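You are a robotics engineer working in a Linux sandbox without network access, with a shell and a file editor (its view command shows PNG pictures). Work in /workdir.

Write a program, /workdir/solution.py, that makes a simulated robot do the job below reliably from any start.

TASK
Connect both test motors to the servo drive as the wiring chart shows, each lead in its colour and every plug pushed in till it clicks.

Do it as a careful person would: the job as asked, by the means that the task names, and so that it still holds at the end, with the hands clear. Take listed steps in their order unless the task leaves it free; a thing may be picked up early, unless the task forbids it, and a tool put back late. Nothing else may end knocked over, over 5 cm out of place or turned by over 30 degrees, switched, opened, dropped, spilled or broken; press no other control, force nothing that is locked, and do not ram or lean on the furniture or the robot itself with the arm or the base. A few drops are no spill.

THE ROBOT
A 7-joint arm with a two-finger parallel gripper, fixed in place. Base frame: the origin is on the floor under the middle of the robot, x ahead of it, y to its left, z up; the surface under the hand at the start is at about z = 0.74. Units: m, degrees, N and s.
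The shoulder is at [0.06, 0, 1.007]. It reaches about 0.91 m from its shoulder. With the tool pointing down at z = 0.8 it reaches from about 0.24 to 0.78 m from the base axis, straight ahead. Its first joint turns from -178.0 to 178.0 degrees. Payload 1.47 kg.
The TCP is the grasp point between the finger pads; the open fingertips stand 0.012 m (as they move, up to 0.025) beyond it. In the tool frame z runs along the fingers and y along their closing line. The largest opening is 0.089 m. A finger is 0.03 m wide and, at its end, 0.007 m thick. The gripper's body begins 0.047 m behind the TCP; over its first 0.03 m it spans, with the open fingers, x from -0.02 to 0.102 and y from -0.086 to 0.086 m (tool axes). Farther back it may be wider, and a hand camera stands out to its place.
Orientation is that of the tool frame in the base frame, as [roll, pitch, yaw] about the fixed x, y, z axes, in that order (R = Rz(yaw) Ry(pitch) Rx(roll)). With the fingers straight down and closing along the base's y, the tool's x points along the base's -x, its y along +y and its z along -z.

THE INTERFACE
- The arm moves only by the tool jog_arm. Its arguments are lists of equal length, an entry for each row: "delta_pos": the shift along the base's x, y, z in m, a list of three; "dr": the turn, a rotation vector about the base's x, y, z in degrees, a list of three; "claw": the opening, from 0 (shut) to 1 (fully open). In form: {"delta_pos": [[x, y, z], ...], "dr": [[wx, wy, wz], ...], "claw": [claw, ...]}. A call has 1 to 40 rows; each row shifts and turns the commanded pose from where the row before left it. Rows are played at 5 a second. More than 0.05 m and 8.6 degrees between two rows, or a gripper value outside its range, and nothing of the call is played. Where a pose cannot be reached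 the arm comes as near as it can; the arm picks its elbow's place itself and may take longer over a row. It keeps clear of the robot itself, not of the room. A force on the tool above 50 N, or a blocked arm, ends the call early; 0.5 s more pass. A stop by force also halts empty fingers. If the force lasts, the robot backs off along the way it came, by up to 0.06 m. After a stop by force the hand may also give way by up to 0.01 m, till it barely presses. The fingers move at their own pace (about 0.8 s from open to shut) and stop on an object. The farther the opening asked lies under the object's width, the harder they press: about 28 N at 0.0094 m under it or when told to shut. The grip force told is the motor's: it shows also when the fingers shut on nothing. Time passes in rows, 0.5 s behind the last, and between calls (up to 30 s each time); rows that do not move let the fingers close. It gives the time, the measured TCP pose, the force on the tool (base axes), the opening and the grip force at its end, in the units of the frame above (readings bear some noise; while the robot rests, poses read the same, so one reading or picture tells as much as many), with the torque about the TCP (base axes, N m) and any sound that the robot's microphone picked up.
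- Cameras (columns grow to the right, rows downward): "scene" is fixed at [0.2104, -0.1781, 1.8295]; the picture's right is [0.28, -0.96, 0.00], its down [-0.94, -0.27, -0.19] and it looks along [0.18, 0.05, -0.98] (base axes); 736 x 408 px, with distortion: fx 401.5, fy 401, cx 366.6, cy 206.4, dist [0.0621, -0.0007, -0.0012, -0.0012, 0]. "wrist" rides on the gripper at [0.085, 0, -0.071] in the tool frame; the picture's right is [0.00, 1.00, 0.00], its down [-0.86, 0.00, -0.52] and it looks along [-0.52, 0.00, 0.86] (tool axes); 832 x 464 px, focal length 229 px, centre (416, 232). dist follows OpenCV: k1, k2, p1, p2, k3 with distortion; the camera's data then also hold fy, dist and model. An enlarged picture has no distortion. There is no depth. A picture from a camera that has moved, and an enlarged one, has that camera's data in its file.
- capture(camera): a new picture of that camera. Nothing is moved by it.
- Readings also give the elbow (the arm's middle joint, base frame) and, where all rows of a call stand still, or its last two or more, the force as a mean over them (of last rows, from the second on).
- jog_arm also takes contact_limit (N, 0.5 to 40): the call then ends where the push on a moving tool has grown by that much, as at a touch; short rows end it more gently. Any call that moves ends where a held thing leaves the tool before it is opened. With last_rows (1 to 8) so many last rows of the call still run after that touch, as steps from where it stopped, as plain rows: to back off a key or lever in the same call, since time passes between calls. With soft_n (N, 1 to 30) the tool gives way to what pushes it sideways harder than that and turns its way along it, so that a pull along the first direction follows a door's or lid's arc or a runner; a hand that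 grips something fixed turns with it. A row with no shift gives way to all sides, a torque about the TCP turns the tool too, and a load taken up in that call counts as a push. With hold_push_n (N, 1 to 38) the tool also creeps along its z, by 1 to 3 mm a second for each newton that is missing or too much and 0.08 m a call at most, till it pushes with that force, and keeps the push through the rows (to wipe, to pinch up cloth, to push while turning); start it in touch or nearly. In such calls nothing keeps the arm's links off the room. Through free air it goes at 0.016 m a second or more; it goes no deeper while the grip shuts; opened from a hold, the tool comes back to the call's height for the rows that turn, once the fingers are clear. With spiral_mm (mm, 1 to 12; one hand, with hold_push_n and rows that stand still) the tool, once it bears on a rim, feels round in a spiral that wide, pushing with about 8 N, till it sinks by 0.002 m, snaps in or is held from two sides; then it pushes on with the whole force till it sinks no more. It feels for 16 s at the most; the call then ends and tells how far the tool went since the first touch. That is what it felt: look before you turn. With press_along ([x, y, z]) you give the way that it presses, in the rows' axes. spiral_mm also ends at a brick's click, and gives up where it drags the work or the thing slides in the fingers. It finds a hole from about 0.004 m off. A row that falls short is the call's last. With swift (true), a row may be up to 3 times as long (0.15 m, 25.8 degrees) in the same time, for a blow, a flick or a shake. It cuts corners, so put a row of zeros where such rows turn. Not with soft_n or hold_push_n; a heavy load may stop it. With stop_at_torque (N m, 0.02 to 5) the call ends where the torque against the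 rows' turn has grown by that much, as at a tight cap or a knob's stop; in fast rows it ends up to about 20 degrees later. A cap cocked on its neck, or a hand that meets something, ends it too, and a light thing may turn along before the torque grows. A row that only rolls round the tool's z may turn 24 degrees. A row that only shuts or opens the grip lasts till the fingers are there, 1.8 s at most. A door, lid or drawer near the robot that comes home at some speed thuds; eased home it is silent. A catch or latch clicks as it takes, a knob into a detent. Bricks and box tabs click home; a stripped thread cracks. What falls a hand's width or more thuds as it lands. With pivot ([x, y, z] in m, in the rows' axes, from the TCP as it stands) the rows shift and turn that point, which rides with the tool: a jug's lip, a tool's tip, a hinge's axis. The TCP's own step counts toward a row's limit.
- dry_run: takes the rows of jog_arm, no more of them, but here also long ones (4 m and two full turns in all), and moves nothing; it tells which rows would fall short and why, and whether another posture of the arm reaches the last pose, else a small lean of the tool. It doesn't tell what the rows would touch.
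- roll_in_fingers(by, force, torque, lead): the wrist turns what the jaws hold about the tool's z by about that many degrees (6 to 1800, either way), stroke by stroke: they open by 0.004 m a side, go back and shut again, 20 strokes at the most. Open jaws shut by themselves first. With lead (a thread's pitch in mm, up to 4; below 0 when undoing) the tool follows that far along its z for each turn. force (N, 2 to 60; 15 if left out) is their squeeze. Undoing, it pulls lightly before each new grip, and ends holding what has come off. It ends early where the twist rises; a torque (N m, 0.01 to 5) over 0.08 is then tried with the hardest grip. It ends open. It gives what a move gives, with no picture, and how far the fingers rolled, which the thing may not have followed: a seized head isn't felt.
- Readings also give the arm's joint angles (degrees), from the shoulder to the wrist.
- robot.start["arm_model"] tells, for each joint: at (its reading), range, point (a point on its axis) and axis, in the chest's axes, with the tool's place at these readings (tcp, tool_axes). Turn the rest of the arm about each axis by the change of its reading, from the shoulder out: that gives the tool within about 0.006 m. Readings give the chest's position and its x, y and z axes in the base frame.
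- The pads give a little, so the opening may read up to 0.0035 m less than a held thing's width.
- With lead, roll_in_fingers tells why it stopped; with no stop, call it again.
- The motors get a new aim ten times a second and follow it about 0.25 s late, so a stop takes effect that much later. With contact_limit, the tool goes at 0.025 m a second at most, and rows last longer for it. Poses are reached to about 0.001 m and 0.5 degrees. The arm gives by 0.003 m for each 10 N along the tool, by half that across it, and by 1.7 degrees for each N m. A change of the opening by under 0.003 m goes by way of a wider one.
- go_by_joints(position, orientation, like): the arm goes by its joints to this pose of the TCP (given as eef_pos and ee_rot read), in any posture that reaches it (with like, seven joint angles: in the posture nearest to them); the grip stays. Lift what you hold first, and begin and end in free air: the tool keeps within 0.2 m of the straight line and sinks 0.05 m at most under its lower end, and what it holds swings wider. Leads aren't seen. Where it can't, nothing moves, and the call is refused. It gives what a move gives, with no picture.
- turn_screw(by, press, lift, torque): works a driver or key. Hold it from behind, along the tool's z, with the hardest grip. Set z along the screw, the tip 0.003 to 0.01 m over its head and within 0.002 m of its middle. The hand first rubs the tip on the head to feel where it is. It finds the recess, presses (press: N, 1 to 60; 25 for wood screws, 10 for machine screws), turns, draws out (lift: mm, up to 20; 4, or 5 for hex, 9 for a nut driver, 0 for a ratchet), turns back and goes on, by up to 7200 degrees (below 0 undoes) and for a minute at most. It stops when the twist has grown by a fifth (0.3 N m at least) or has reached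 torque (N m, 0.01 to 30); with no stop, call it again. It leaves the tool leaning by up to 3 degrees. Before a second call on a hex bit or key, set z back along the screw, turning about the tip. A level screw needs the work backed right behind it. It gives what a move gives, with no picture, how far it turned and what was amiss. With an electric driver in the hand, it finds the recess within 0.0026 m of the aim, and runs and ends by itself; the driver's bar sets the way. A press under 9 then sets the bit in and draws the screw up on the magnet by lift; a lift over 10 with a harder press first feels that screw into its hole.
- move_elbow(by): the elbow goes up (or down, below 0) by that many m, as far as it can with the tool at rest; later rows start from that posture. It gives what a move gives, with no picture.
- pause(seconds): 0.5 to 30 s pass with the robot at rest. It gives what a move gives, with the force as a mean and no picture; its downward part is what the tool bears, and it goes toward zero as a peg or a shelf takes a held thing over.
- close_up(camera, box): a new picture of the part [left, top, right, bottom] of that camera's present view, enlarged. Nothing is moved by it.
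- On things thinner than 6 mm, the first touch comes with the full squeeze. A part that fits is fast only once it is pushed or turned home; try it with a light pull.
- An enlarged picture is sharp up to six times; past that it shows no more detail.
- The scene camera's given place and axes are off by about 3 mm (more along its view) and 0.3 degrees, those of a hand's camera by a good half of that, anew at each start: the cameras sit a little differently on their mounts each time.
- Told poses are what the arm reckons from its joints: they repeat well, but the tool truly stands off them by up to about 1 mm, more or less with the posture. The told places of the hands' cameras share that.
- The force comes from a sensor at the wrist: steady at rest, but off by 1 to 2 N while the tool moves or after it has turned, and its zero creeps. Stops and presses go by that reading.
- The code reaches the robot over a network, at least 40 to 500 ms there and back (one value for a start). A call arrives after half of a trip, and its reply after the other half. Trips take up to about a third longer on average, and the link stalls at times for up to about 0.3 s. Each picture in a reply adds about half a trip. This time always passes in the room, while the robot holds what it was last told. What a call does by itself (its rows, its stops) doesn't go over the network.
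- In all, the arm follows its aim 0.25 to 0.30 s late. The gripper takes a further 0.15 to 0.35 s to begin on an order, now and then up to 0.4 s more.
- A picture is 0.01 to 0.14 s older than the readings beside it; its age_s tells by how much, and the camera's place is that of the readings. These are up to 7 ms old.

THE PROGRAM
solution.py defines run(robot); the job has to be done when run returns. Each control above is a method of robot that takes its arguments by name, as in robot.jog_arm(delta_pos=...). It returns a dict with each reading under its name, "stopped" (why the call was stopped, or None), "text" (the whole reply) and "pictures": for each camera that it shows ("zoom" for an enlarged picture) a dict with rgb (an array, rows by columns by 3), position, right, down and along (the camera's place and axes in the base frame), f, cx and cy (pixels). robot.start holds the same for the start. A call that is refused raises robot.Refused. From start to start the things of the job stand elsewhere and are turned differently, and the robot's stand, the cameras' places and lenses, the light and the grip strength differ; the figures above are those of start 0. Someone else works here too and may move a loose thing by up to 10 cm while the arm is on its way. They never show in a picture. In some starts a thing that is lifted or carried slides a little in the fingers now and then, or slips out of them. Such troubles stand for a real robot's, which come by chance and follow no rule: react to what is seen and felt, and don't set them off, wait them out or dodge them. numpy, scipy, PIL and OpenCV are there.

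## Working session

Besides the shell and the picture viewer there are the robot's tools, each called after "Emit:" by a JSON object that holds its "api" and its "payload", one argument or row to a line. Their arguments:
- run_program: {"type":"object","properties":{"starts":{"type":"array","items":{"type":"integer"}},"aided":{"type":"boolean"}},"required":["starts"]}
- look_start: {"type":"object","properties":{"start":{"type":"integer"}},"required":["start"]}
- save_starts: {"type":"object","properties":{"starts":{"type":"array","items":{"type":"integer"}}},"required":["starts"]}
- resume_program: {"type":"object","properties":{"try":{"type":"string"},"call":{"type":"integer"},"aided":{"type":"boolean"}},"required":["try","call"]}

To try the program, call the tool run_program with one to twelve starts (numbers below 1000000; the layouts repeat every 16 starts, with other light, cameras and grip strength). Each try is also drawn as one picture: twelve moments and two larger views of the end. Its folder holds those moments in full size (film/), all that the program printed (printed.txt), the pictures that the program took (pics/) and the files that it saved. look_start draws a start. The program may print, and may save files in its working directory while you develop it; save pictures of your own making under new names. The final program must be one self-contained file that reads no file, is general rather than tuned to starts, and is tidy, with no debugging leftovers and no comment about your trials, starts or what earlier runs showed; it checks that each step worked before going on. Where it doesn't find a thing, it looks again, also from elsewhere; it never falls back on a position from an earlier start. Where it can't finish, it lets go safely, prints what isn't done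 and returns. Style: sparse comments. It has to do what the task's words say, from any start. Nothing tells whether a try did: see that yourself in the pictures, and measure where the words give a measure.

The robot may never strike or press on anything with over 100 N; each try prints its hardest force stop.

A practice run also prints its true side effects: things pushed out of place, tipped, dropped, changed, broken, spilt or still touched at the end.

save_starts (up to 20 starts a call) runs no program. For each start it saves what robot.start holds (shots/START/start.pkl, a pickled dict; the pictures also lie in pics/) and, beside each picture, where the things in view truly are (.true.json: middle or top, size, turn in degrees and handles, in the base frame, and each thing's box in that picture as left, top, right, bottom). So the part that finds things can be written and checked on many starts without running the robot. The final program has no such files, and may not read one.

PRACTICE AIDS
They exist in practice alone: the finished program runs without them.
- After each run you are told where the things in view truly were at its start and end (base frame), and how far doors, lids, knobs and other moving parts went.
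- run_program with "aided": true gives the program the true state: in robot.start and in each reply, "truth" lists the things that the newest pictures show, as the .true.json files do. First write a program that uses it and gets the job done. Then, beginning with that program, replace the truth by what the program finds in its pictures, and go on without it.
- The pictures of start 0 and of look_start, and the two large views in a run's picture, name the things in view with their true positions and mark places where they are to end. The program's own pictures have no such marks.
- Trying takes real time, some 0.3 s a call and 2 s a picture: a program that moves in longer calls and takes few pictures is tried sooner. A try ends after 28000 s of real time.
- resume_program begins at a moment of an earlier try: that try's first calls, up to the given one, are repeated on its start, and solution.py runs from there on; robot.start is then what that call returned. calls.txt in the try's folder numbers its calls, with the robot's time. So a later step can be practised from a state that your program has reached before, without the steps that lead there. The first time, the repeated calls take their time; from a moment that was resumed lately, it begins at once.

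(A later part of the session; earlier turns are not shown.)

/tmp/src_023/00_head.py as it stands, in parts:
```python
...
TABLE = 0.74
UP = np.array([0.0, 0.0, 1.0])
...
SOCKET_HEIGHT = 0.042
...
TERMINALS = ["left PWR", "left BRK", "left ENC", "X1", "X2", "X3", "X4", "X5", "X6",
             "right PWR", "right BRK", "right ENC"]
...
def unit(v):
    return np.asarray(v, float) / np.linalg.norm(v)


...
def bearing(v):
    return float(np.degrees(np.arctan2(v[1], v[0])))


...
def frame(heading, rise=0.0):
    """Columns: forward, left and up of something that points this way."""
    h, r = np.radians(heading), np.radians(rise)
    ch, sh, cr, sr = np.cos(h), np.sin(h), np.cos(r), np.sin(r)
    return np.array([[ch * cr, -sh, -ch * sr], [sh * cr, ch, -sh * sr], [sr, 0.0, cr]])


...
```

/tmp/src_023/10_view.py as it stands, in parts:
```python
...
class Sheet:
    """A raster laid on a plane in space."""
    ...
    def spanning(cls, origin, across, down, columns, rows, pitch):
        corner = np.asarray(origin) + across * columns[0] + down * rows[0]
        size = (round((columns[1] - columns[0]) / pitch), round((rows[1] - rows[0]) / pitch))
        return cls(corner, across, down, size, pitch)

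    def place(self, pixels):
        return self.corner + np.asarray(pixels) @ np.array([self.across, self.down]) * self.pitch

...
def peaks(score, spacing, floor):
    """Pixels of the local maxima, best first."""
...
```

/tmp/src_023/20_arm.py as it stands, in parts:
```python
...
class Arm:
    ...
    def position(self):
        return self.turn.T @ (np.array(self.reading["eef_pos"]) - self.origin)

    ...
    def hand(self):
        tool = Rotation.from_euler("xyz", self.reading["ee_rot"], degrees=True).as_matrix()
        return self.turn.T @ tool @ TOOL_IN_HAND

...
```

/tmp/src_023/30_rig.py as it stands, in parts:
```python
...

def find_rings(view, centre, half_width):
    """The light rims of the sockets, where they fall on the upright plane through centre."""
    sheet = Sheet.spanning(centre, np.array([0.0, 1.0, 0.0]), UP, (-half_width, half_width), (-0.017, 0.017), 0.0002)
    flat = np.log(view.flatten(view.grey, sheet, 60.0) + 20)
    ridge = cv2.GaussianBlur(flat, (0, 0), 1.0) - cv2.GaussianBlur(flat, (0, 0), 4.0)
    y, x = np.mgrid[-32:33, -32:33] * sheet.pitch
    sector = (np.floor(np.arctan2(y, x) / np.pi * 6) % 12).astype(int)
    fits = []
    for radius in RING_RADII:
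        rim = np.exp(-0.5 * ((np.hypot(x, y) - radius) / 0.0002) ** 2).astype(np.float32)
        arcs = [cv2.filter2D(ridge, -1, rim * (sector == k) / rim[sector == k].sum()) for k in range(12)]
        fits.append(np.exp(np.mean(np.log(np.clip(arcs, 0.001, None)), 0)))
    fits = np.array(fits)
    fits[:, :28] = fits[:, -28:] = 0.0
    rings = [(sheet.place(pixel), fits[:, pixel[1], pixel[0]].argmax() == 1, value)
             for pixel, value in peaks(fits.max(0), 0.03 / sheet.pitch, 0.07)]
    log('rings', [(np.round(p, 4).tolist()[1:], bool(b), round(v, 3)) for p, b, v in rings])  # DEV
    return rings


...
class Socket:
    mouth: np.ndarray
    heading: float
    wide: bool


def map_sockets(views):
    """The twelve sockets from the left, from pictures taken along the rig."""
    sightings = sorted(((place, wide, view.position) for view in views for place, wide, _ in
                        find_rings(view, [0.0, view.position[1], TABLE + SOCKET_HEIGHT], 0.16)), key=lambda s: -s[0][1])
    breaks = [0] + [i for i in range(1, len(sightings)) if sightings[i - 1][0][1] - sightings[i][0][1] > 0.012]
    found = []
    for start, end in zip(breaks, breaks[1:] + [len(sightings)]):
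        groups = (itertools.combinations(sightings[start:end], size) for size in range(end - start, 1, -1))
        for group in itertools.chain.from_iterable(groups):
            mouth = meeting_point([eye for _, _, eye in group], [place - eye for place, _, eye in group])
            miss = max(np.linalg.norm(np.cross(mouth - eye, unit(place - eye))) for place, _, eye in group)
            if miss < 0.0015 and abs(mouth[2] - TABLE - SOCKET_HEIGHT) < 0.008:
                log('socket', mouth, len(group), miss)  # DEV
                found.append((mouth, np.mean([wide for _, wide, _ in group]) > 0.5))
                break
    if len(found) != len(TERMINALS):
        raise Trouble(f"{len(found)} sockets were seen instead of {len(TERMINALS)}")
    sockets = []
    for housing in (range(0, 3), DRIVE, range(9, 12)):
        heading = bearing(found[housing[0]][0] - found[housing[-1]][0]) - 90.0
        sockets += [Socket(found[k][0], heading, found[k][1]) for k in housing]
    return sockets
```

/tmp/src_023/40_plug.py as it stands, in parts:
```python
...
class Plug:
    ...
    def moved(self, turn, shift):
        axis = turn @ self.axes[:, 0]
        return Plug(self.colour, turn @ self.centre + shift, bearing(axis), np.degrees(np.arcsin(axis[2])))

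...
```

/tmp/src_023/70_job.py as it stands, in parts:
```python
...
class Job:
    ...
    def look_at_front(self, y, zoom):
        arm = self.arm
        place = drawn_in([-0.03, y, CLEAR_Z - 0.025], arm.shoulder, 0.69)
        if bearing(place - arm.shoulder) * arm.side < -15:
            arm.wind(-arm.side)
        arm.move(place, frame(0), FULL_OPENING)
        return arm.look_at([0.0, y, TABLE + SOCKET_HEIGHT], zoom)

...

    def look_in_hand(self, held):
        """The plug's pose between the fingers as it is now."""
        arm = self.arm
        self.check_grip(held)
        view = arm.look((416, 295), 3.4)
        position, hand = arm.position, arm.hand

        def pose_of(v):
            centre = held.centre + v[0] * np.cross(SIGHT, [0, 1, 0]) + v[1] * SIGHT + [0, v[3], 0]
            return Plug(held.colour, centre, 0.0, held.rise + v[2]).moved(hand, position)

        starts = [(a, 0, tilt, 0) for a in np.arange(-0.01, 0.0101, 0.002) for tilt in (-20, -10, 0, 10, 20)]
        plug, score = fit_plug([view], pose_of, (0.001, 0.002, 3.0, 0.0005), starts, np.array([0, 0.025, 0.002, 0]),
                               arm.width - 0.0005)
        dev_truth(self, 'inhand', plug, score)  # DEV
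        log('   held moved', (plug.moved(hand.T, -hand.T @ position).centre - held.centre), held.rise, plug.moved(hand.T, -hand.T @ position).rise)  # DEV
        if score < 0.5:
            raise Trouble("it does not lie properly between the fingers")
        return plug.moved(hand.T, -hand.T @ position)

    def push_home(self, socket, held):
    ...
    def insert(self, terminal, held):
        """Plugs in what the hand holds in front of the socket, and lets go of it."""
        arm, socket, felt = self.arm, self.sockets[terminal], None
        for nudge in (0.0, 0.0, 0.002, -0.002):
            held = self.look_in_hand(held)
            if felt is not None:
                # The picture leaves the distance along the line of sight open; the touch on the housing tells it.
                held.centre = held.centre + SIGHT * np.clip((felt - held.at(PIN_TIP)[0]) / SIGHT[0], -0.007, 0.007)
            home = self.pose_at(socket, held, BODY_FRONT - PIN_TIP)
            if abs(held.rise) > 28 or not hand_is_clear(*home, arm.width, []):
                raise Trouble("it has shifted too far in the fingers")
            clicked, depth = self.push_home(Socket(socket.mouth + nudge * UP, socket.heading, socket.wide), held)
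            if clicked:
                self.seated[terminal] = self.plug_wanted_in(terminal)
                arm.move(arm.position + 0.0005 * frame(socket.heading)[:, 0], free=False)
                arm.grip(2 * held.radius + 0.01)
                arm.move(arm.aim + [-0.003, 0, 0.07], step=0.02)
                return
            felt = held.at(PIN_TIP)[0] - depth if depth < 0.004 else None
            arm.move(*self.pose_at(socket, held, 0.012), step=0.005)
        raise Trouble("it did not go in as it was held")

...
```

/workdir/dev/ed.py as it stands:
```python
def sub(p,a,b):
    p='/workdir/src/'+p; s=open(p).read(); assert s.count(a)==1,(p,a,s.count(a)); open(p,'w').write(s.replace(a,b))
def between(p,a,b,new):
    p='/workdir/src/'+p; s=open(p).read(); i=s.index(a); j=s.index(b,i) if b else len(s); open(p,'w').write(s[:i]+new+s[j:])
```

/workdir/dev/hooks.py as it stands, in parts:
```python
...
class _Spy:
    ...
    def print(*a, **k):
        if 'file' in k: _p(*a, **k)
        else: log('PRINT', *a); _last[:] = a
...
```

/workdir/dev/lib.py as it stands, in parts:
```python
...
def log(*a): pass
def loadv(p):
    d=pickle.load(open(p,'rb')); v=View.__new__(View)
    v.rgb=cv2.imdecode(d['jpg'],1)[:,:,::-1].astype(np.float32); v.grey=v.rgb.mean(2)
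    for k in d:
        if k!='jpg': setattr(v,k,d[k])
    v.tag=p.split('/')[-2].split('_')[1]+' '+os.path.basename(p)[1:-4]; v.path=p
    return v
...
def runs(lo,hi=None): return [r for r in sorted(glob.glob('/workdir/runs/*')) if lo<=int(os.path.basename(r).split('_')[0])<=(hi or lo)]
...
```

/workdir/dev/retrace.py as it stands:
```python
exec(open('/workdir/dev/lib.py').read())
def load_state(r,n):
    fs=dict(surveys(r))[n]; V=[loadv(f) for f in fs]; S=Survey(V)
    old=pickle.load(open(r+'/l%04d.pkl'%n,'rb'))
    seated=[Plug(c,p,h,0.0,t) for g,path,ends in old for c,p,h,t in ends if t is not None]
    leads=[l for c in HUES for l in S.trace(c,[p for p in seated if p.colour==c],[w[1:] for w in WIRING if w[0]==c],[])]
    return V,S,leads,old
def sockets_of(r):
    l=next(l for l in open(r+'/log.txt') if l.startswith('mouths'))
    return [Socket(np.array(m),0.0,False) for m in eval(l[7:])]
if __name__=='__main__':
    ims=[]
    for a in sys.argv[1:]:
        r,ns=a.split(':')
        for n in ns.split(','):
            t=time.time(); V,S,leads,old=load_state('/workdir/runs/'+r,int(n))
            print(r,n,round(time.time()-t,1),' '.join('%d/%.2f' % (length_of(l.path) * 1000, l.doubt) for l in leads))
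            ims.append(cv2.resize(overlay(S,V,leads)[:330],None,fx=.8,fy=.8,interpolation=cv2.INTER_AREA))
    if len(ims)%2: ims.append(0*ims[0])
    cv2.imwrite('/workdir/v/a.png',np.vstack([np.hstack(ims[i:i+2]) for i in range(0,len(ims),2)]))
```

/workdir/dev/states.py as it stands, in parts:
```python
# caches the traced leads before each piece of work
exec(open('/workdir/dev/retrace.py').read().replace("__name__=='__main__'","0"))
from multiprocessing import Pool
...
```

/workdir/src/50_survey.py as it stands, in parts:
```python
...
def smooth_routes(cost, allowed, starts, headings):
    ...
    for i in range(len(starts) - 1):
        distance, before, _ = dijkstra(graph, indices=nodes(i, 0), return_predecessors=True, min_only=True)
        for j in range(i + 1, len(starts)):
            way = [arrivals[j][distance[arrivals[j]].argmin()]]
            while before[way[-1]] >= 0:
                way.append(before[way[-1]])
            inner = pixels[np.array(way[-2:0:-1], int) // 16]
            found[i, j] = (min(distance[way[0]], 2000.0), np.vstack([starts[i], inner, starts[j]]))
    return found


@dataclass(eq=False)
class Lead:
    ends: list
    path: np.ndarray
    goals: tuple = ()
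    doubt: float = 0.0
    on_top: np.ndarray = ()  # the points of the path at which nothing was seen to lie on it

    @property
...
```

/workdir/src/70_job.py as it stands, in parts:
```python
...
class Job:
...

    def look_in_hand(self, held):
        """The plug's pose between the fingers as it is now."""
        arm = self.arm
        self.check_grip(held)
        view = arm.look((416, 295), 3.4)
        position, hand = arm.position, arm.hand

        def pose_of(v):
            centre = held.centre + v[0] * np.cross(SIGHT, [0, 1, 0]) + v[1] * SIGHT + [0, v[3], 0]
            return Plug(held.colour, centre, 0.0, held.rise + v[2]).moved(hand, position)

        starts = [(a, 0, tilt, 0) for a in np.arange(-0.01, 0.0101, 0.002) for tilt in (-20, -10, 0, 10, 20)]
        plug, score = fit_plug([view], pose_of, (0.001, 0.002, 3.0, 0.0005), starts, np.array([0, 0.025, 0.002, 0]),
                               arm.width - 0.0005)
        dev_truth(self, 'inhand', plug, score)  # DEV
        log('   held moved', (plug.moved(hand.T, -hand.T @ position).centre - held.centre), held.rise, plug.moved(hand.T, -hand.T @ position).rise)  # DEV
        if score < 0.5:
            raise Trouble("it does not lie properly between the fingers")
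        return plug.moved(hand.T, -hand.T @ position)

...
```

View /workdir/v/a.png

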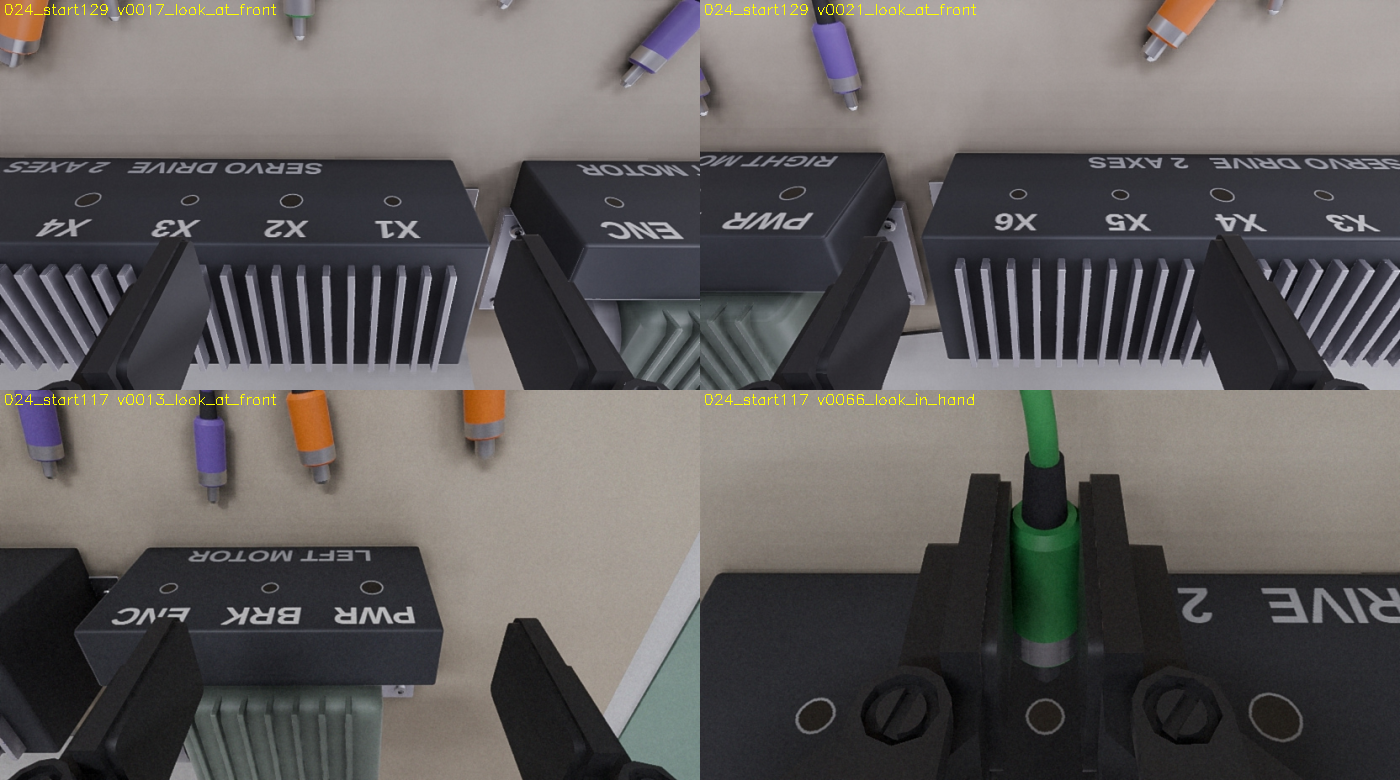

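```bash
cd /workdir && python3 - <<'E'
exec(open('/workdir/dev/ed.py').read())
sub('30_rig.py','''def find_rings(view, centre, half_width):
    """The light rims of the sockets, where they fall on the upright plane through centre."""
    sheet = Sheet.spanning(centre, np.array([0.0, 1.0, 0.0]), UP, (-half_width, half_width), (-0.017, 0.017), 0.0002)
''','''def find_rings(view, slope, depth):
    """The light rims of the sockets, where they fall on the upright plane x = slope * y + depth."""
    centre = [slope * view.position[1] + depth, view.position[1], TABLE + SOCKET_HEIGHT]
    sheet = Sheet.spanning(centre, unit([slope, 1.0, 0.0]), UP, (-0.16, 0.16), (-0.017, 0.017), 0.0002)
''')
between('30_rig.py','def map_sockets(views):','    breaks = ','''def find_mouths(views, slope, depth):
    """The rims that show in two pictures or more, from the left, each as its place and whether it is a wide one."""
    sightings = [(place, wide, view.position) for view in views for place, wide, _ in find_rings(view, slope, depth)]
    sightings.sort(key=lambda sighting: -sighting[0][1])
''')
sub('30_rig.py','''    if len(found) != len(TERMINALS):
''','''    return found


def map_sockets(views):
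    """The twelve sockets from the left, from pictures taken along the rig."""
    found = max((find_mouths(views, 0.0, depth) for depth in (0.0, 0.012, -0.012)), key=len)
    if len(found) > 3:
        x, y, _ = np.transpose([mouth for mouth, _ in found])
        found = find_mouths(views, *np.polyfit(y, x, 1))
    if len(found) != len(TERMINALS):
''')
sub('30_rig.py','''    rings = [(sheet.place(pixel), fits[:, pixel[1], pixel[0]].argmax() == 1, value)
             for pixel, value in peaks(fits.max(0), 0.03 / sheet.pitch, 0.07)]
    log('rings', [(np.round(p, 4).tolist()[1:], bool(b), round(v, 3)) for p, b, v in rings])  # DEV
    return rings
''','''    return [(sheet.place(pixel), fits[:, pixel[1], pixel[0]].argmax() == 1)
            for pixel, _ in peaks(fits.max(0), 0.03 / sheet.pitch, 0.07)]
''')
sub('30_rig.py','for place, wide, _ in find_rings','for place, wide in find_rings')
E
cat > dev/socks.py <<'E'
exec(open('/workdir/dev/lib.py').read())
from multiprocessing import Pool
def one(r):
    V=[loadv(f) for f in sorted(glob.glob(r+'/v*look_at_front.pkl'))[:7]]
    try: S=map_sockets(V)
    except Trouble as t: return r[14:],str(t)
    M=np.array([s.mouth for s in S])@V[0].turn.T+V[0].origin
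    h=45*round(bearing(V[0].turn[:,0])/45); M=M@frame(h)
    y=M[:,1]-np.array([.335,.285,.235,.125,.075,.025,-.025,-.075,-.125,-.235,-.285,-.335]); y=(y+0.0127+0.025)%0.05-0.025
    E=np.c_[M[:,0]-(0.5905 if h==0 else 0.6405),y,M[:,2]-0.782]*1000
    return r[14:],''.join('W' if s.wide else '.' for s in S)=='W...W.W..W..',*[E[k].mean(0).round(1).tolist() for k in (slice(0,3),slice(3,6),slice(6,9),slice(9,12))]
with Pool(2) as P:
    for x in P.map(one,[r for k in sys.argv[1:] for r in runs(int(k))]): print(*x)
E
OMP_NUM_THREADS=1 python3 dev/socks.py 24 22; grep -E 'inhand|held moved|depth|examine \[|WORK| 18.0 ' runs/024_start117/log.txt | sed -n '1,30p' | cut -c1-88
```

```text
024_start114 True [-4.3, -2.7, 5.2] [-3.8, -2.4, 4.3] [-3.8, -2.3, 4.2] [-3.8, -2.5, 4.0]
024_start115 True [0.0, 0.5, 0.0] [-0.4, 0.3, 0.4] [-0.4, 0.3, 0.4] [-0.4, 0.3, 0.0]
024_start117 True [-0.7, 0.8, -0.7] [-0.8, 0.7, -0.8] [-0.9, 0.8, -0.5] [1.0, 1.4, 3.0]
024_start129 True [-1.1, 0.5, 1.2] [-0.8, 0.6, 0.5] [-0.6, 0.4, 0.2] [-0.1, -0.5, -0.7]
024_start130 True [-0.6, 0.1, 0.9] [-0.2, 0.4, 0.4] [-0.1, 0.3, 0.6] [0.1, 0.1, 0.5]
024_start132 True [49.8, 0.2, 0.6] [49.2, 0.4, 0.4] [49.2, 0.5, 0.4] [49.0, 0.4, 0.3]
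024_start137 True [-1.5, 0.0, -0.4] [-1.2, 0.4, -0.4] [-1.0, 0.3, -0.8] [-1.2, 0.0, -1.2]
024_start143 True [-0.8, 1.0, -0.0] [-1.2, 0.4, -0.3] [-1.2, 0.5, -0.3] [-1.0, 0.7, -0.2]
022_start65 True [-0.2, 1.1, -0.6] [-0.6, 0.7, 0.2] [-0.5, 0.5, 0.2] [-0.7, 0.4, 0.1]
022_start66 True [-0.4, 0.3, 1.0] [-0.4, 0.4, 0.9] [-0.3, 0.4, 0.5] [-0.6, 0.5, 0.5]
022_start71 True [-1.1, -0.2, 0.9] [-0.6, -0.2, 0.2] [-1.1, -0.2, 0.6] [-1.1, -0.2, -0.1]
022_start73 True [-1.2, 0.4, 0.1] [-1.1, 0.4, 0.1] [-0.9, 0.4, 0.0] [-0.8, 0.2, -0.1]
022_start74 True [-0.7, -0.1, 0.1] [-0.6, -0.5, -0.3] [-1.2, -0.4, 0.2] [-0.7, -0.6, -0.7]
022_start79 True [-0.0, 0.0, 0.1] [0.3, -0.0, -0.4] [-0.3, -0.2, -0.2] [-1.1, 0.0, 0.7]
022_start84 True [48.9, 0.7, -0.1] [48.5, 0.7, 0.2] [48.7, 0.8, 0.1] [49.1, 0.6, -0.2]
022_start95 True [0.0, -0.2, -0.2] [-0.1, -0.7, -0.4] [-0.4, -0.8, -0.2] [-0.6, -0.9, -0.1]
WORK green right ENC [-0.1185, -0.2835, 0.7465] 6.0
   examine [-0.1182, -0.2832, 0.7487] 5.7 -0.3 score 0.86 
   inhand [-0.0377, -0.3348, 0.7849] -0.1 0.3 score 0.89 
   held moved [0.0002, 0.0004, 0.0003] -0.5576 -0.3503
    #47 jog t 86.4 [0.7188, 0.1577, 0.8043] F [-16.1, -5.5, 4.8] w 0.0127 J [39, 63, -50
   depth 0.0114 [-15.2801, 7.4819, 4.8] heard: snap
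WORK green X5 [-0.123, -0.2055, 0.7465] 30.0
   examine [-0.1246, -0.2054, 0.7488] 29.1 -2.8 score 0.87 
   inhand [-0.0391, -0.0745, 0.7818] 0.0 2.1 score 0.89 
   held moved [0.0002, -0.0001, 0.0002] -2.7965 -0.7567
    #68 jog t 125.6 [0.5271, 0.3331, 0.7996] F [-0.6, -0.5, -0.4] w 0.0132 J [78, 45, -5
   depth 0.0024 [-0.7779, 0.07, -0.4] 
   inhand [-0.0393, -0.0751, 0.7816] -0.0 1.5 score 0.87 
   held moved [-0.0001, -0.0001, -0.0001] -0.7567 0.6282
    #72 jog t 131.3 [0.5274, 0.3337, 0.7969] F [-0.8, -1.5, -0.8] w 0.0132 J [77, 46, -5
   depth 0.0002 [-1.6259, -0.4964, -0.8] 
   inhand [-0.039, -0.0744, 0.7817] -0.0 -1.4 score 0.83 
   held moved [0.0001, 0.0002, 0.0002] 0.6282 -0.644
    #76 jog t 136.7 [0.5275, 0.3333, 0.7995] F [-0.6, -0.2, -0.4] w 0.0132 J [77, 45, -5
   depth 0.0001 [-0.5659, 0.2823, -0.4] 
   inhand [-0.0398, -0.0747, 0.7814] -0.0 -0.1 score 0.83 
   held moved [-0.0001, -0.0001, -0.0001] -0.644 -0.7171
    #80 jog t 141.9 [0.5273, 0.3333, 0.7953] F [-1.9, -2.1, -0.1] w 0.0132 J [77, 45, -5
   depth -0.0001 [-2.8283, -0.1439, -0.1] 
WORK green X5 [-0.1065, -0.1965, 0.7465] 30.0
   examine [-0.1083, -0.1977, 0.7486] 27.1 -2.3 score 0.86 
   inhand [-0.0391, -0.0752, 0.7823] 0.2 0.4 score 0.88 
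   held moved [0.0001, -0.0001, 0.0002] -2.3906 -1.9587
    #110 jog t 204.1 [0.534, 0.3407, 0.8021] F [-11.8, -7.9, 6.9] w 0.0127 J [76, 45, -5
   depth 0.0129 [-13.9324, 2.7454, 6.9] heard: snap
```

```bash
cd /workdir && grep -E '^(corner|shift|PRINT (Look|Going))' runs/024_start114/log.txt | cut -c1-100; cat > dev/ring2.py <<'E'
exec(open('/workdir/dev/retrace.py').read().replace("__name__=='__main__'","0"))
from multiprocessing import Pool
def one(r):
    out=[]; L=open(r+'/log.txt').read().split('\n')
    if not any(l.startswith('mouths') for l in L): return out
    S=sockets_of(r)
    for i,l in enumerate(L):
        if l.endswith('look_in_hand'):
            v=loadv(r+'/v%s.pkl'%l.split()[-1]); so=min(S,key=lambda s:abs(s.mouth[1]-v.tcp[1]))
            d=next((x for x in L[i:i+8] if x.startswith('   depth')),None)
            if d is None: continue
            F=eval(d[d.index('['):d.index(']')+1])
            near=[p-so.mouth for p,_ in find_rings(v,0.0,so.mouth[0]) if np.linalg.norm(p-so.mouth)<0.009]
            out.append((int(r.split('start')[1]),so.wide,'snap' in d,F[1],F[2],*(near[0][1:]*1000 if near else (np.nan,np.nan))))
    return out
with Pool(2) as P: A=np.array(sum(P.map(one,[r for k in sys.argv[1:] for r in runs(int(k))]),[]))
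for w in (0,1): print('wide',w,'found',np.isfinite(A[A[:,1]==w,5]).mean().round(2))
ok=np.isfinite(A[:,5])&(A[:,2]==1)
print('corr y',np.corrcoef(A[ok,3],A[ok,5])[0,1].round(2),'z',np.corrcoef(A[ok,4],A[ok,6])[0,1].round(2),'fit Fz',np.polyfit(A[ok,6],A[ok,4],1),'mean',A[ok,3:].mean(0),'sd',A[ok,3:].std(0))
print('misses',A[A[:,2]==0][:,[0,5,6]].round(1).tolist())
E
OMP_NUM_THREADS=1 python3 dev/ring2.py 24 22
```

```text
corner 0.1603 [0.0, 0.0021, -0.0017]
corner 0.0589 [-0.0, 0.006, -0.0]
shift [-0.0028, -0.0039, 0.0041]
wide 0 found 0.98
wide 1 found nan
corr y 0.19 z 0.09 fit Fz [0.3122 2.1938] mean [ 0.5106  2.2184 -0.0615  0.0788] sd [2.9218 2.3604 0.311  0.7109]
misses [[117.0, 0.3, 4.1], [117.0, 0.2, 4.1], [117.0, 0.2, 4.3], [117.0, 0.4, 3.9], [117.0, 0.0, 3.9], [117.0, 0.2, 3.9], [117.0, -0.3, 3.9], [117.0, -0.0, 4.1], [117.0, 0.2, 4.1], [117.0, -0.2, 3.9], [117.0, 0.5, 3.7], [117.0, 0.3, 3.9], [117.0, 1.0, 4.4], [117.0, 0.8, 4.4], [130.0, nan, nan], [130.0, -0.0, -0.1], [65.0, nan, nan], [65.0, nan, nan], [73.0, -0.0, -0.1]]/workdir/dev/ring2.py:17: RuntimeWarning: Mean of empty slice.
  for w in (0,1): print('wide',w,'found',np.isfinite(A[A[:,1]==w,5]).mean().round(2))
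numpy/_core/_methods.py:144: RuntimeWarning: invalid value encountered in scalar divide
  ret = ret.dtype.type(ret / rcount)
```

```bash
cd /workdir && python3 - <<'E'
exec(open('/workdir/dev/ed.py').read())
sub('30_rig.py','''    wide: bool

''','''    wide: bool

    def as_seen_in(self, view):
        """Moved to where this picture shows its rim: the arm's readings differ a little from posture to posture."""
        rims = [place for place, _ in find_rings(view, 0.0, self.mouth[0])]
        return next((replace(self, mouth=rim) for rim in rims if np.linalg.norm(rim - self.mouth) < 0.008), self)

''')
sub('70_job.py','''    def look_in_hand(self, held):
        """The plug's pose between the fingers as it is now."""''','''    def look_in_hand(self, held, socket):
        """The plug's pose between the fingers as it is now, and the socket as the same picture shows it."""''')
sub('70_job.py','''        return plug.moved(hand.T, -hand.T @ position)
''','''        return plug.moved(hand.T, -hand.T @ position), socket.as_seen_in(view)
''')
sub('70_job.py','held = self.look_in_hand(held)','held, socket = self.look_in_hand(held, socket)')
sub('70_job.py','Socket(socket.mouth + nudge * UP, socket.heading, socket.wide)','replace(socket, mouth=socket.mouth + nudge * UP)')
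import glob,numpy as np
R=[]
for f in glob.glob('/workdir/runs/0[12]*/log.txt'):
    L=open(f).read().split('\n')
    for i,l in enumerate(L):
        if l.startswith('shift'): R.append((min(float(L[i-k].split()[1]) for k in (1,2)),f.split('start')[1][:-8],round(1000*np.linalg.norm(eval(l[6:])))))
print(len(R),sorted(R)[:14], np.percentile([r[2] for r in R],[50,90,100]))
E
grep -c 'Going by' runs/0[12]*/log.txt | grep -v ':0'; grep -B1 -E 'WORK (purple X6|green X5)' runs/024_start130/log.txt | cut -c1-200; grep -B2 -E 'WORK (purple X6|green X5)' runs/024_start130/log.txt | grep survey; grep '   survey' runs/024_start137/log.txt | head -9 | cut -c1-90
```

```text
67 [(0.0589, '114', 6), (0.0612, '66', 5), (0.0751, '18', 3), (0.0769, '50', 1), (0.0791, '17', 1), (0.083, '130', 1), (0.0961, '115', 4), (0.1018, '67', 3), (0.107, '34', 2), (0.1089, '74', 3), (0.1093, '51', 2), (0.1123, '45', 4), (0.1161, '58', 3), (0.1183, '19', 3)] [2. 5. 7.]
   plan {'right BRK': (0.38, 3.54), 'X6': (0.47, 1.76), 'right ENC': (0.02, 2.17), 'X5': (0.42, 1.77)}
WORK purple X6 [-0.1755, -0.1635, 0.7465] 24.0
--
   plan {'right BRK': (1.06, 2.87), 'right ENC': (0.1, 2.1), 'X5': (0.57, 1.53)}
WORK green X5 [-0.0495, -0.3105, 0.7465] -24.0
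   survey s0214 389/0.00 383/0.00 385/0.00 373/0.10 380/0.02 380/-0.14 set()
   survey s0241 390/0.00 380/0.00 385/0.00 377/-0.10 381/0.00 377/-0.18 set()
   survey s0032 363/0.76 375/-0.01 377/0.05 380/0.09 379/-0.11 373/-0.17 set()
   survey s0035 365/0.57 378/0.03 377/0.05 380/0.09 379/-0.11 373/-0.17 set()
   survey s0038 365/0.57 378/0.03 377/0.05 380/0.09 379/-0.11 373/-0.17 set()
   survey s0043 373/0.48 377/0.01 377/0.05 380/0.09 379/-0.11 373/-0.17 set()
   survey s0066 367/0.82 375/-0.00 376/0.06 381/0.07 380/-0.12 374/-0.13 set()
   survey s0069 365/0.56 378/0.03 376/0.06 381/0.07 380/-0.12 374/-0.13 set()
   survey s0072 365/0.56 378/0.03 376/0.06 381/0.07 380/-0.12 374/-0.13 set()
   survey s0077 372/0.43 377/0.01 376/0.06 381/0.07 380/-0.12 374/-0.13 set()
   survey s0100 364/0.82 382/0.09 377/0.06 380/0.14 380/-0.14 376/-0.14 set()
```

```bash
cd /workdir && ls && wc -l src/* && cat src/00_head.py src/10_view.py src/20_arm.py
```

```text
__pycache__
dev
pics
runs
shots
solution.py
src
start0
v
   87 src/00_head.py
  125 src/10_view.py
  183 src/20_arm.py
  138 src/30_rig.py
  110 src/40_plug.py
  215 src/50_survey.py
  294 src/60_plan.py
  491 src/70_job.py
   13 src/90_run.py
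 1656 total
"""Wires two test motors to a servo drive as the chart behind them shows.

Once the rig is found, all places are in the bench frame: its origin is on the
floor under the middle of the drive's front, x points into the sockets, y to
the left and z up.
"""
import itertools
from collections import defaultdict
from contextlib import suppress
from dataclasses import dataclass, replace
from functools import cache, cached_property

import cv2
import numpy as np
from scipy import ndimage, optimize, sparse
from scipy.sparse.csgraph import dijkstra
from scipy.spatial.distance import cdist, pdist
from scipy.spatial.transform import Rotation

TABLE = 0.74
UP = np.array([0.0, 0.0, 1.0])
SHOULDER = np.array([0.06, 0.0, 1.007])
REACH = 0.712
FULL_OPENING = 0.089
FINGERTIP = 0.025
CARRY_Z = TABLE + 0.085
CLEAR_Z = TABLE + 0.15

# log(R/G) and log(B/G), measured from the bench top's.
HUES = {"orange": (0.44, -0.56), "purple": (0.08, 0.55), "green": (-0.57, -0.32)}
BODY_RADIUS = {"orange": 0.0085, "purple": 0.0065, "green": 0.0065}
CABLE_RADIUS = {"orange": 0.003, "purple": 0.0024, "green": 0.0024}
STIFFNESS = {"orange": 0.7, "purple": 0.33, "green": 0.33}  # in units of a plug's friction on the bench
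CABLE_LENGTH = 0.377
LINK = 0.005
JOINTS = 17
# Stations along a plug, from its middle.
BOOT_END, BODY_REAR, COLLAR, BODY_FRONT, PIN_TIP = -0.028, -0.016, 0.0094, 0.0175, 0.028
GRIP_STATIONS = (-0.006, -0.003, -0.01, -0.014)
# Ways to a grip: its station, the one at which the fingers come down, and their share of the opening there.
DIRECT_WAYS = [(station, station, 1.0) for station in GRIP_STATIONS]
SLIDING_WAYS = [(-0.013, -0.021, 1.0), (-0.006, 0.004, 1.0), (-0.013, -0.027, 1.0), (-0.006, 0.014, 1.0),
                (-0.006, 0.025, 1.0), (-0.006, 0.037, 0.6), (-0.006, 0.048, 0.15)]
PINCH_OPENING = 0.014
SOCKET_HEIGHT = 0.042
RING_RADII = (0.00375, 0.00515)
TERMINALS = ["left PWR", "left BRK", "left ENC", "X1", "X2", "X3", "X4", "X5", "X6",
             "right PWR", "right BRK", "right ENC"]
DRIVE = range(3, 9)
PAIRINGS = (((0, 1), (2, 3)), ((0, 2), (1, 3)), ((0, 3), (1, 2)))


class Trouble(Exception):
    """A step that did not work."""


def unit(v):
    return np.asarray(v, float) / np.linalg.norm(v)


def wrap(degrees):
    return (degrees + 180.0) % 360.0 - 180.0


def bearing(v):
    return float(np.degrees(np.arctan2(v[1], v[0])))


def facing_rig(heading):
    """Of the two ways to set the fingers along a line, the one that keeps the camera away from the rig."""
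    return heading if abs(heading) <= 100 else wrap(heading + 180)


def frame(heading, rise=0.0):
    """Columns: forward, left and up of something that points this way."""
    h, r = np.radians(heading), np.radians(rise)
    ch, sh, cr, sr = np.cos(h), np.sin(h), np.cos(r), np.sin(r)
    return np.array([[ch * cr, -sh, -ch * sr], [sh * cr, ch, -sh * sr], [sr, 0.0, cr]])


def sample(image, pixels):
    pixels = np.asarray(pixels, np.float32)
    rows = pixels.reshape(len(pixels), -1, 2)
    parts = [cv2.remap(image, rows[i:i + 30000], None, cv2.INTER_LINEAR) for i in range(0, len(rows), 30000)]
    return np.concatenate(parts).reshape(pixels.shape[:-1])


# ---------------------------------------------------------------- pictures

def chroma(rgb):
    logs = np.log(np.asarray(rgb, np.float32) + 14.0)
    return np.stack([logs[..., 0] - logs[..., 1], logs[..., 2] - logs[..., 1]], -1)


def colour_scores(rgb, neutral):
    """For each lead colour a map that is near 1 on it and near 0 elsewhere."""
    c = chroma(rgb) - np.float32(neutral)
    scores = {}
    for name, (a, b) in HUES.items():
        along = c[..., 0] * a + c[..., 1] * b
        across = np.abs(c[..., 0] * b - c[..., 1] * a)
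        scores[name] = np.clip((along - 0.7 * across) / (a * a + b * b), 0, 1)
    return scores


@dataclass
class Sheet:
    """A raster laid on a plane in space."""
    corner: np.ndarray
    across: np.ndarray
    down: np.ndarray
    size: tuple
    pitch: float

    @classmethod
    def spanning(cls, origin, across, down, columns, rows, pitch):
        corner = np.asarray(origin) + across * columns[0] + down * rows[0]
        size = (round((columns[1] - columns[0]) / pitch), round((rows[1] - rows[0]) / pitch))
        return cls(corner, across, down, size, pitch)

    def place(self, pixels):
        return self.corner + np.asarray(pixels) @ np.array([self.across, self.down]) * self.pitch

    def pixel(self, places):
        return (np.asarray(places) - self.corner) @ np.array([self.across, self.down]).T / self.pitch


class View:
    def __init__(self, picture, turn=np.eye(3), origin=np.zeros(3)):
        self.rgb = np.ascontiguousarray(picture["rgb"], np.float32)
        self.grey = self.rgb.mean(2)
        self.position = turn.T @ (np.asarray(picture["position"]) - origin)
        axes = np.array([picture[k] for k in ("right", "down", "along")]) @ turn
        f = picture["f"]
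        self.matrix = np.array([[f, 0, picture["cx"] - 0.5], [0, f, picture["cy"] - 0.5], [0, 0, 1]]) @ axes

    @cached_property
    def colours(self):
        """Colour scores against the picture's own light background."""
        coarse = cv2.resize(self.rgb, None, fx=0.125, fy=0.125, interpolation=cv2.INTER_AREA).reshape(-1, 3)
        light = coarse.min(1) > 0.7 * np.percentile(coarse.min(1), 90)
        return colour_scores(cv2.GaussianBlur(self.rgb, (0, 0), 0.6), np.median(chroma(coarse[light]), 0))

    @cached_property
    def dark(self):
        """Near 1 on black things."""
        level = cv2.GaussianBlur(self.rgb, (0, 0), 0.6).max(2) / np.percentile(self.grey, 85)
        return np.clip((0.68 - level) / 0.2, 0, 1) * np.clip(1.6 - 3 * np.max(list(self.colours.values()), 0), 0, 1)

    def project(self, places):
        q = (np.asarray(places) - self.position) @ self.matrix.T
        return q[..., :2] / q[..., 2:]

    def at_height(self, pixels, z):
        rays = np.c_[pixels, np.ones(len(pixels))] @ np.linalg.inv(self.matrix).T
        rays = rays[rays[:, 2] < -0.05]
        return self.position + rays * ((z - self.position[2]) / rays[:, 2:])

    def places_of(self, colour, z):
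        """Where things of this colour lie, taken to be at this height."""
        mask = cv2.erode((self.colours[colour] > 0.5).astype(np.uint8), np.ones((3, 3), np.uint8))[::2, ::2]
        return self.at_height(2.0 * np.argwhere(mask)[:, ::-1], z)

    def flatten(self, image, sheet, outside=0.0):
        """The image as it falls on the sheet."""
        h = self.matrix @ np.array([sheet.across * sheet.pitch, sheet.down * sheet.pitch,
                                    sheet.corner - self.position]).T
        flat = cv2.warpPerspective(image, h, sheet.size, flags=cv2.INTER_LINEAR | cv2.WARP_INVERSE_MAP,
                                   borderValue=(outside,) * 3)
        flat[np.add.outer(np.arange(sheet.size[1]) * h[2, 1], np.arange(sheet.size[0]) * h[2, 0]) < -h[2, 2]] = outside
        return flat


def meeting_point(places, directions):
    """The point nearest to several lines."""
    across = [np.eye(3) - np.outer(unit(d), unit(d)) for d in directions]
    return np.linalg.solve(sum(across), sum(a @ p for a, p in zip(across, places)))


def peaks(score, spacing, floor):
    """Pixels of the local maxima, best first."""
    score = score.copy()
    while True:
        _, value, _, pixel = cv2.minMaxLoc(score)
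        if value < floor:
            return
        yield np.array(pixel), value
        cv2.circle(score, pixel, int(spacing), floor - 1.0, -1)


def routes(cost, ends):
    """For each pair of end pixels, the cost and the pixels of the cheapest way between them."""
    rows, columns = cost.shape
    index = np.arange(cost.size).reshape(cost.shape)
    pairs = ((index[:, :-1], index[:, 1:], 1.0), (index[:-1], index[1:], 1.0),
             (index[:-1, :-1], index[1:, 1:], 1.414), (index[:-1, 1:], index[1:, :-1], 1.414))
    first = np.concatenate([a.ravel() for a, _, _ in pairs])
    second = np.concatenate([b.ravel() for _, b, _ in pairs])
    length = np.concatenate([np.full(a.size, k) for a, _, k in pairs])
    graph = sparse.csr_matrix((length * (cost.flat[first] + cost.flat[second]) / 2, (first, second)),
                              shape=(cost.size, cost.size))
    nodes = [index[row, column] for column, row in np.clip(np.round(ends), 0, [columns - 1, rows - 1]).astype(int)]
    distance, before = dijkstra(graph, directed=False, indices=nodes[:-1], return_predecessors=True)
    found = {}
    for i, j in itertools.combinations(range(len(nodes)), 2):
        way = [nodes[j]]
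        while way[-1] != nodes[i]:
            way.append(before[i, way[-1]])
        found[i, j] = (distance[i, nodes[j]], np.array(np.divmod(way[::-1], columns))[::-1].T)
    return found


# ---------------------------------------------------------------- the arm

TOOL_IN_HAND = np.diag([-1.0, 1.0, -1.0])
CAMERA = np.array([-0.085, 0.0, 0.071])
SIGHT = unit(np.array([0.015, 0.0, -0.02]) - CAMERA)  # toward a held plug


class Arm:
    """Moves and looks in the bench frame. A hand frame is forward, left, up, with the camera behind."""

    def __init__(self, robot):
        self.robot = robot
        self.turn, self.origin = np.eye(3), np.zeros(3)
        self.camera_shift = np.zeros(3)
        self.reading = robot.start
        self.sounds = ""
        self.opening = min(self.width, FULL_OPENING)
        self.aim, self.aim_hand = self.position, self.hand

    @property
    def position(self):
        return self.turn.T @ (np.array(self.reading["eef_pos"]) - self.origin)

    @property
    def hand(self):
        tool = Rotation.from_euler("xyz", self.reading["ee_rot"], degrees=True).as_matrix()
        return self.turn.T @ tool @ TOOL_IN_HAND

    @property
    def width(self):
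        return self.reading["grip_width"]

    @property
    def force(self):
        return self.turn.T @ np.array(self.reading["contact_force"])

    @property
    def fell_short(self):
        return "out of reach" in self.reading["text"]

    @property
    def shoulder(self):
        return self.turn.T @ (SHOULDER - self.origin)

    @property
    def side(self):
        """1 if the wrist is wound for work on the left, -1 for the right."""
        return 1 if self.reading["joint angles"][6] < 0 else -1

    def rebase(self, origin, heading):
        turn, origin = frame(heading), np.array([origin[0], origin[1], 0.0])
        self.aim, self.aim_hand = turn.T @ (self.aim - origin), turn.T @ self.aim_hand
        self.origin, self.turn = self.origin + self.turn @ origin, self.turn @ turn

    def _rows(self, poses, step, turn_step):
        shifts, turns = [], []
        position, hand = self.aim, self.aim_hand
        for goal, goal_hand in poses:
            shift = self.turn @ (np.asarray(goal) - position)
            turn = self.turn @ Rotation.from_matrix(goal_hand @ hand.T).as_rotvec(degrees=True)
            count = int(max(np.linalg.norm(shift) / step, np.linalg.norm(turn) / turn_step)) + 1
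            shifts += [(shift / count).tolist()] * count
            turns += [(turn / count).tolist()] * count
            position, hand = np.asarray(goal), goal_hand
        return shifts, turns

    def can_follow(self, poses):
        shifts, turns = self._rows(poses, 0.3, 45.0)
        reply = self.robot.dry_run(delta_pos=shifts, dr=turns, claw=[self.opening / FULL_OPENING] * len(shifts))
        return "fall short" not in reply["text"]

    def move(self, goal=None, hand=None, opening=None, step=0.04, limit=None, free=True):
        """A straight move, ended by a push of limit newtons. True if it ran to its end."""
        goal = self.aim if goal is None else np.array(goal, float)
        hand = self.aim_hand if hand is None else hand
        if opening is not None:
            self.opening = opening
        shifts, turns = self._rows([(goal, hand)], step, 8.0)
        guard = {} if limit is None else {"contact_limit": limit}
        for i in range(0, len(shifts), 40):
            rows = shifts[i:i + 40]
            self.reading = self.robot.jog_arm(delta_pos=rows, dr=turns[i:i + 40],
                                              claw=[self.opening / FULL_OPENING] * len(rows), **guard)
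            self.sounds += "".join(line for line in self.reading["text"].splitlines() if line.startswith("heard"))
            if self.fell_short:
                self.aim, self.aim_hand = self.position, self.hand
                return False
            if self.reading["stopped"]:
                way = (goal - self.aim) / max(np.linalg.norm(goal - self.aim), 1e-6)
                self.aim = self.aim + way * (way @ (self.position - self.aim))
                self.aim_hand = self.hand if np.linalg.norm(np.sum(turns, 0)) > 1.0 else hand
                return False
        self.aim, self.aim_hand = goal, hand
        if free:
            self._track()
        return True

    def _track(self):
        """Rows count from the commanded pose, which is never told: follow it by the readings in free air."""
        miss = self.position - self.aim
        twist = Rotation.from_matrix(self.hand @ self.aim_hand.T).as_rotvec()
        gain = 1.0 if np.linalg.norm(miss) > 0.002 or np.linalg.norm(twist) > 0.015 else 0.25
        self.aim = self.aim + gain * miss
        self.aim_hand = Rotation.from_rotvec(gain * twist).as_matrix() @ self.aim_hand

    def grip(self, opening):
        self.move(opening=opening, free=False)

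    def heard(self, *names):
        return any(name in self.sounds for name in names)

    def rise(self, z):
        if self.aim[2] < z - 0.002:
            self.move([*self.aim[:2], z], step=0.025)

    def wind(self, side, heading=0.0, afresh=False):
        """Winds the wrist for one side, with the elbow out to the other, where it spares the last joint."""
        joints = self.reading["joint angles"]
        if side == self.side and joints[1] > 10 and 15 < joints[2] * side < 130 and not afresh:
            return
        home = self.shoulder + 0.43 * frame(heading)[:, 0]
        self.rise(TABLE + 0.17)
        swing = wrap(heading - bearing(self.aim - self.shoulder))
        if np.linalg.norm(self.aim - home) > 0.03 and abs(swing) < 70:
            self.move(home, frame(swing) @ self.aim_hand)
        tool = self.turn @ frame(heading + 18 * side) @ TOOL_IN_HAND
        base = heading + bearing(self.turn[:, 0])
        for goal in home + np.outer((0.0, -0.02, 0.02, -0.04, 0.04, -0.06, 0.06), UP):
            with suppress(self.robot.Refused):
                self.reading = self.robot.go_by_joints(
                    position=(self.turn @ goal + self.origin).tolist(),
                    orientation=Rotation.from_matrix(tool).as_euler("xyz", degrees=True).tolist(),
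                    like=[base - 80 * side, 36, 95 * side, 115, -35 * side, 75, -172 * side])
                self.aim, self.aim_hand = goal, frame(heading + 18 * side)
                self._track()
                return
            log('   refused')  # DEV
        raise Trouble("the arm found no way to another posture")

    def look(self, centre=(416, 232), zoom=1.0):
        """A picture from the hand, enlarged about a pixel of the whole view."""
        half = np.array([416.0, 232.0]) / zoom
        centre = np.clip(centre, half, np.array([832, 464]) - half)
        box = np.round(np.r_[centre - half, centre + half]).astype(int).tolist()
        view = View(self.robot.close_up(camera="wrist", box=box)["pictures"]["zoom"], self.turn, self.origin)
        view.position = view.position + self.hand @ self.camera_shift
        return view

    def pixel_of(self, place):
        """Roughly where a place shows in the hand camera's whole view."""
        ray = self.hand.T @ (np.asarray(place) - self.position) - CAMERA
        depth = ray @ [0.517, 0, -0.856]
        return np.array([416 + 229 * ray[1] / depth, 232 + 229 * (ray @ [0.856, 0, 0.517]) / depth])

    def look_at(self, place, zoom):
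        return self.look(self.pixel_of(place), zoom)

    def calibrate(self):
        """Finds how the camera sits on its mount from the corners of the open fingertips."""
        self.camera_shift = np.zeros(3)
        view = self.look((416, 272), 3.0)
        ahead, left, up = self.hand.T
        corners, rays = [], []
        for side in (1, -1):
            corner = self.position - 0.0157 * ahead + side * (self.width / 2 + 0.007) * left - 0.0094 * up
            sheet = Sheet.spanning(corner, -side * left, up, (-0.008, 0.014), (-0.011, 0.02), 0.0001)
            flat = cv2.GaussianBlur(np.log(view.flatten(view.rgb.max(2), sheet) + 20), (0, 0), 2.0)
            drop_up, drop_in = (np.clip(-g, 0, None) for g in np.gradient(flat))
            score = np.sqrt(np.abs(cv2.blur(drop_up, (36, 1), anchor=(0, 0))[:-100, 10:-50]
                                   * cv2.blur(drop_in, (1, 80), anchor=(0, 0))[20:-80, :-60]))
            _, value, _, pixel = cv2.minMaxLoc(score)
            if value < 0.04:
                raise Trouble("the fingertips do not stand out in the picture")
            corners.append(corner)
            rays.append(sheet.place(pixel) - view.position)
            log('corner', value, self.hand.T @ (sheet.place(pixel) - corner))  # DEV
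        camera = meeting_point(corners, rays)
        if np.linalg.norm(np.cross(corners[0] - camera, unit(rays[0]))) > 0.001:
            raise Trouble("the fingertips were not made out")
        self.camera_shift = self.hand.T @ (camera - view.position)
        log('shift', self.camera_shift)  # DEV
```

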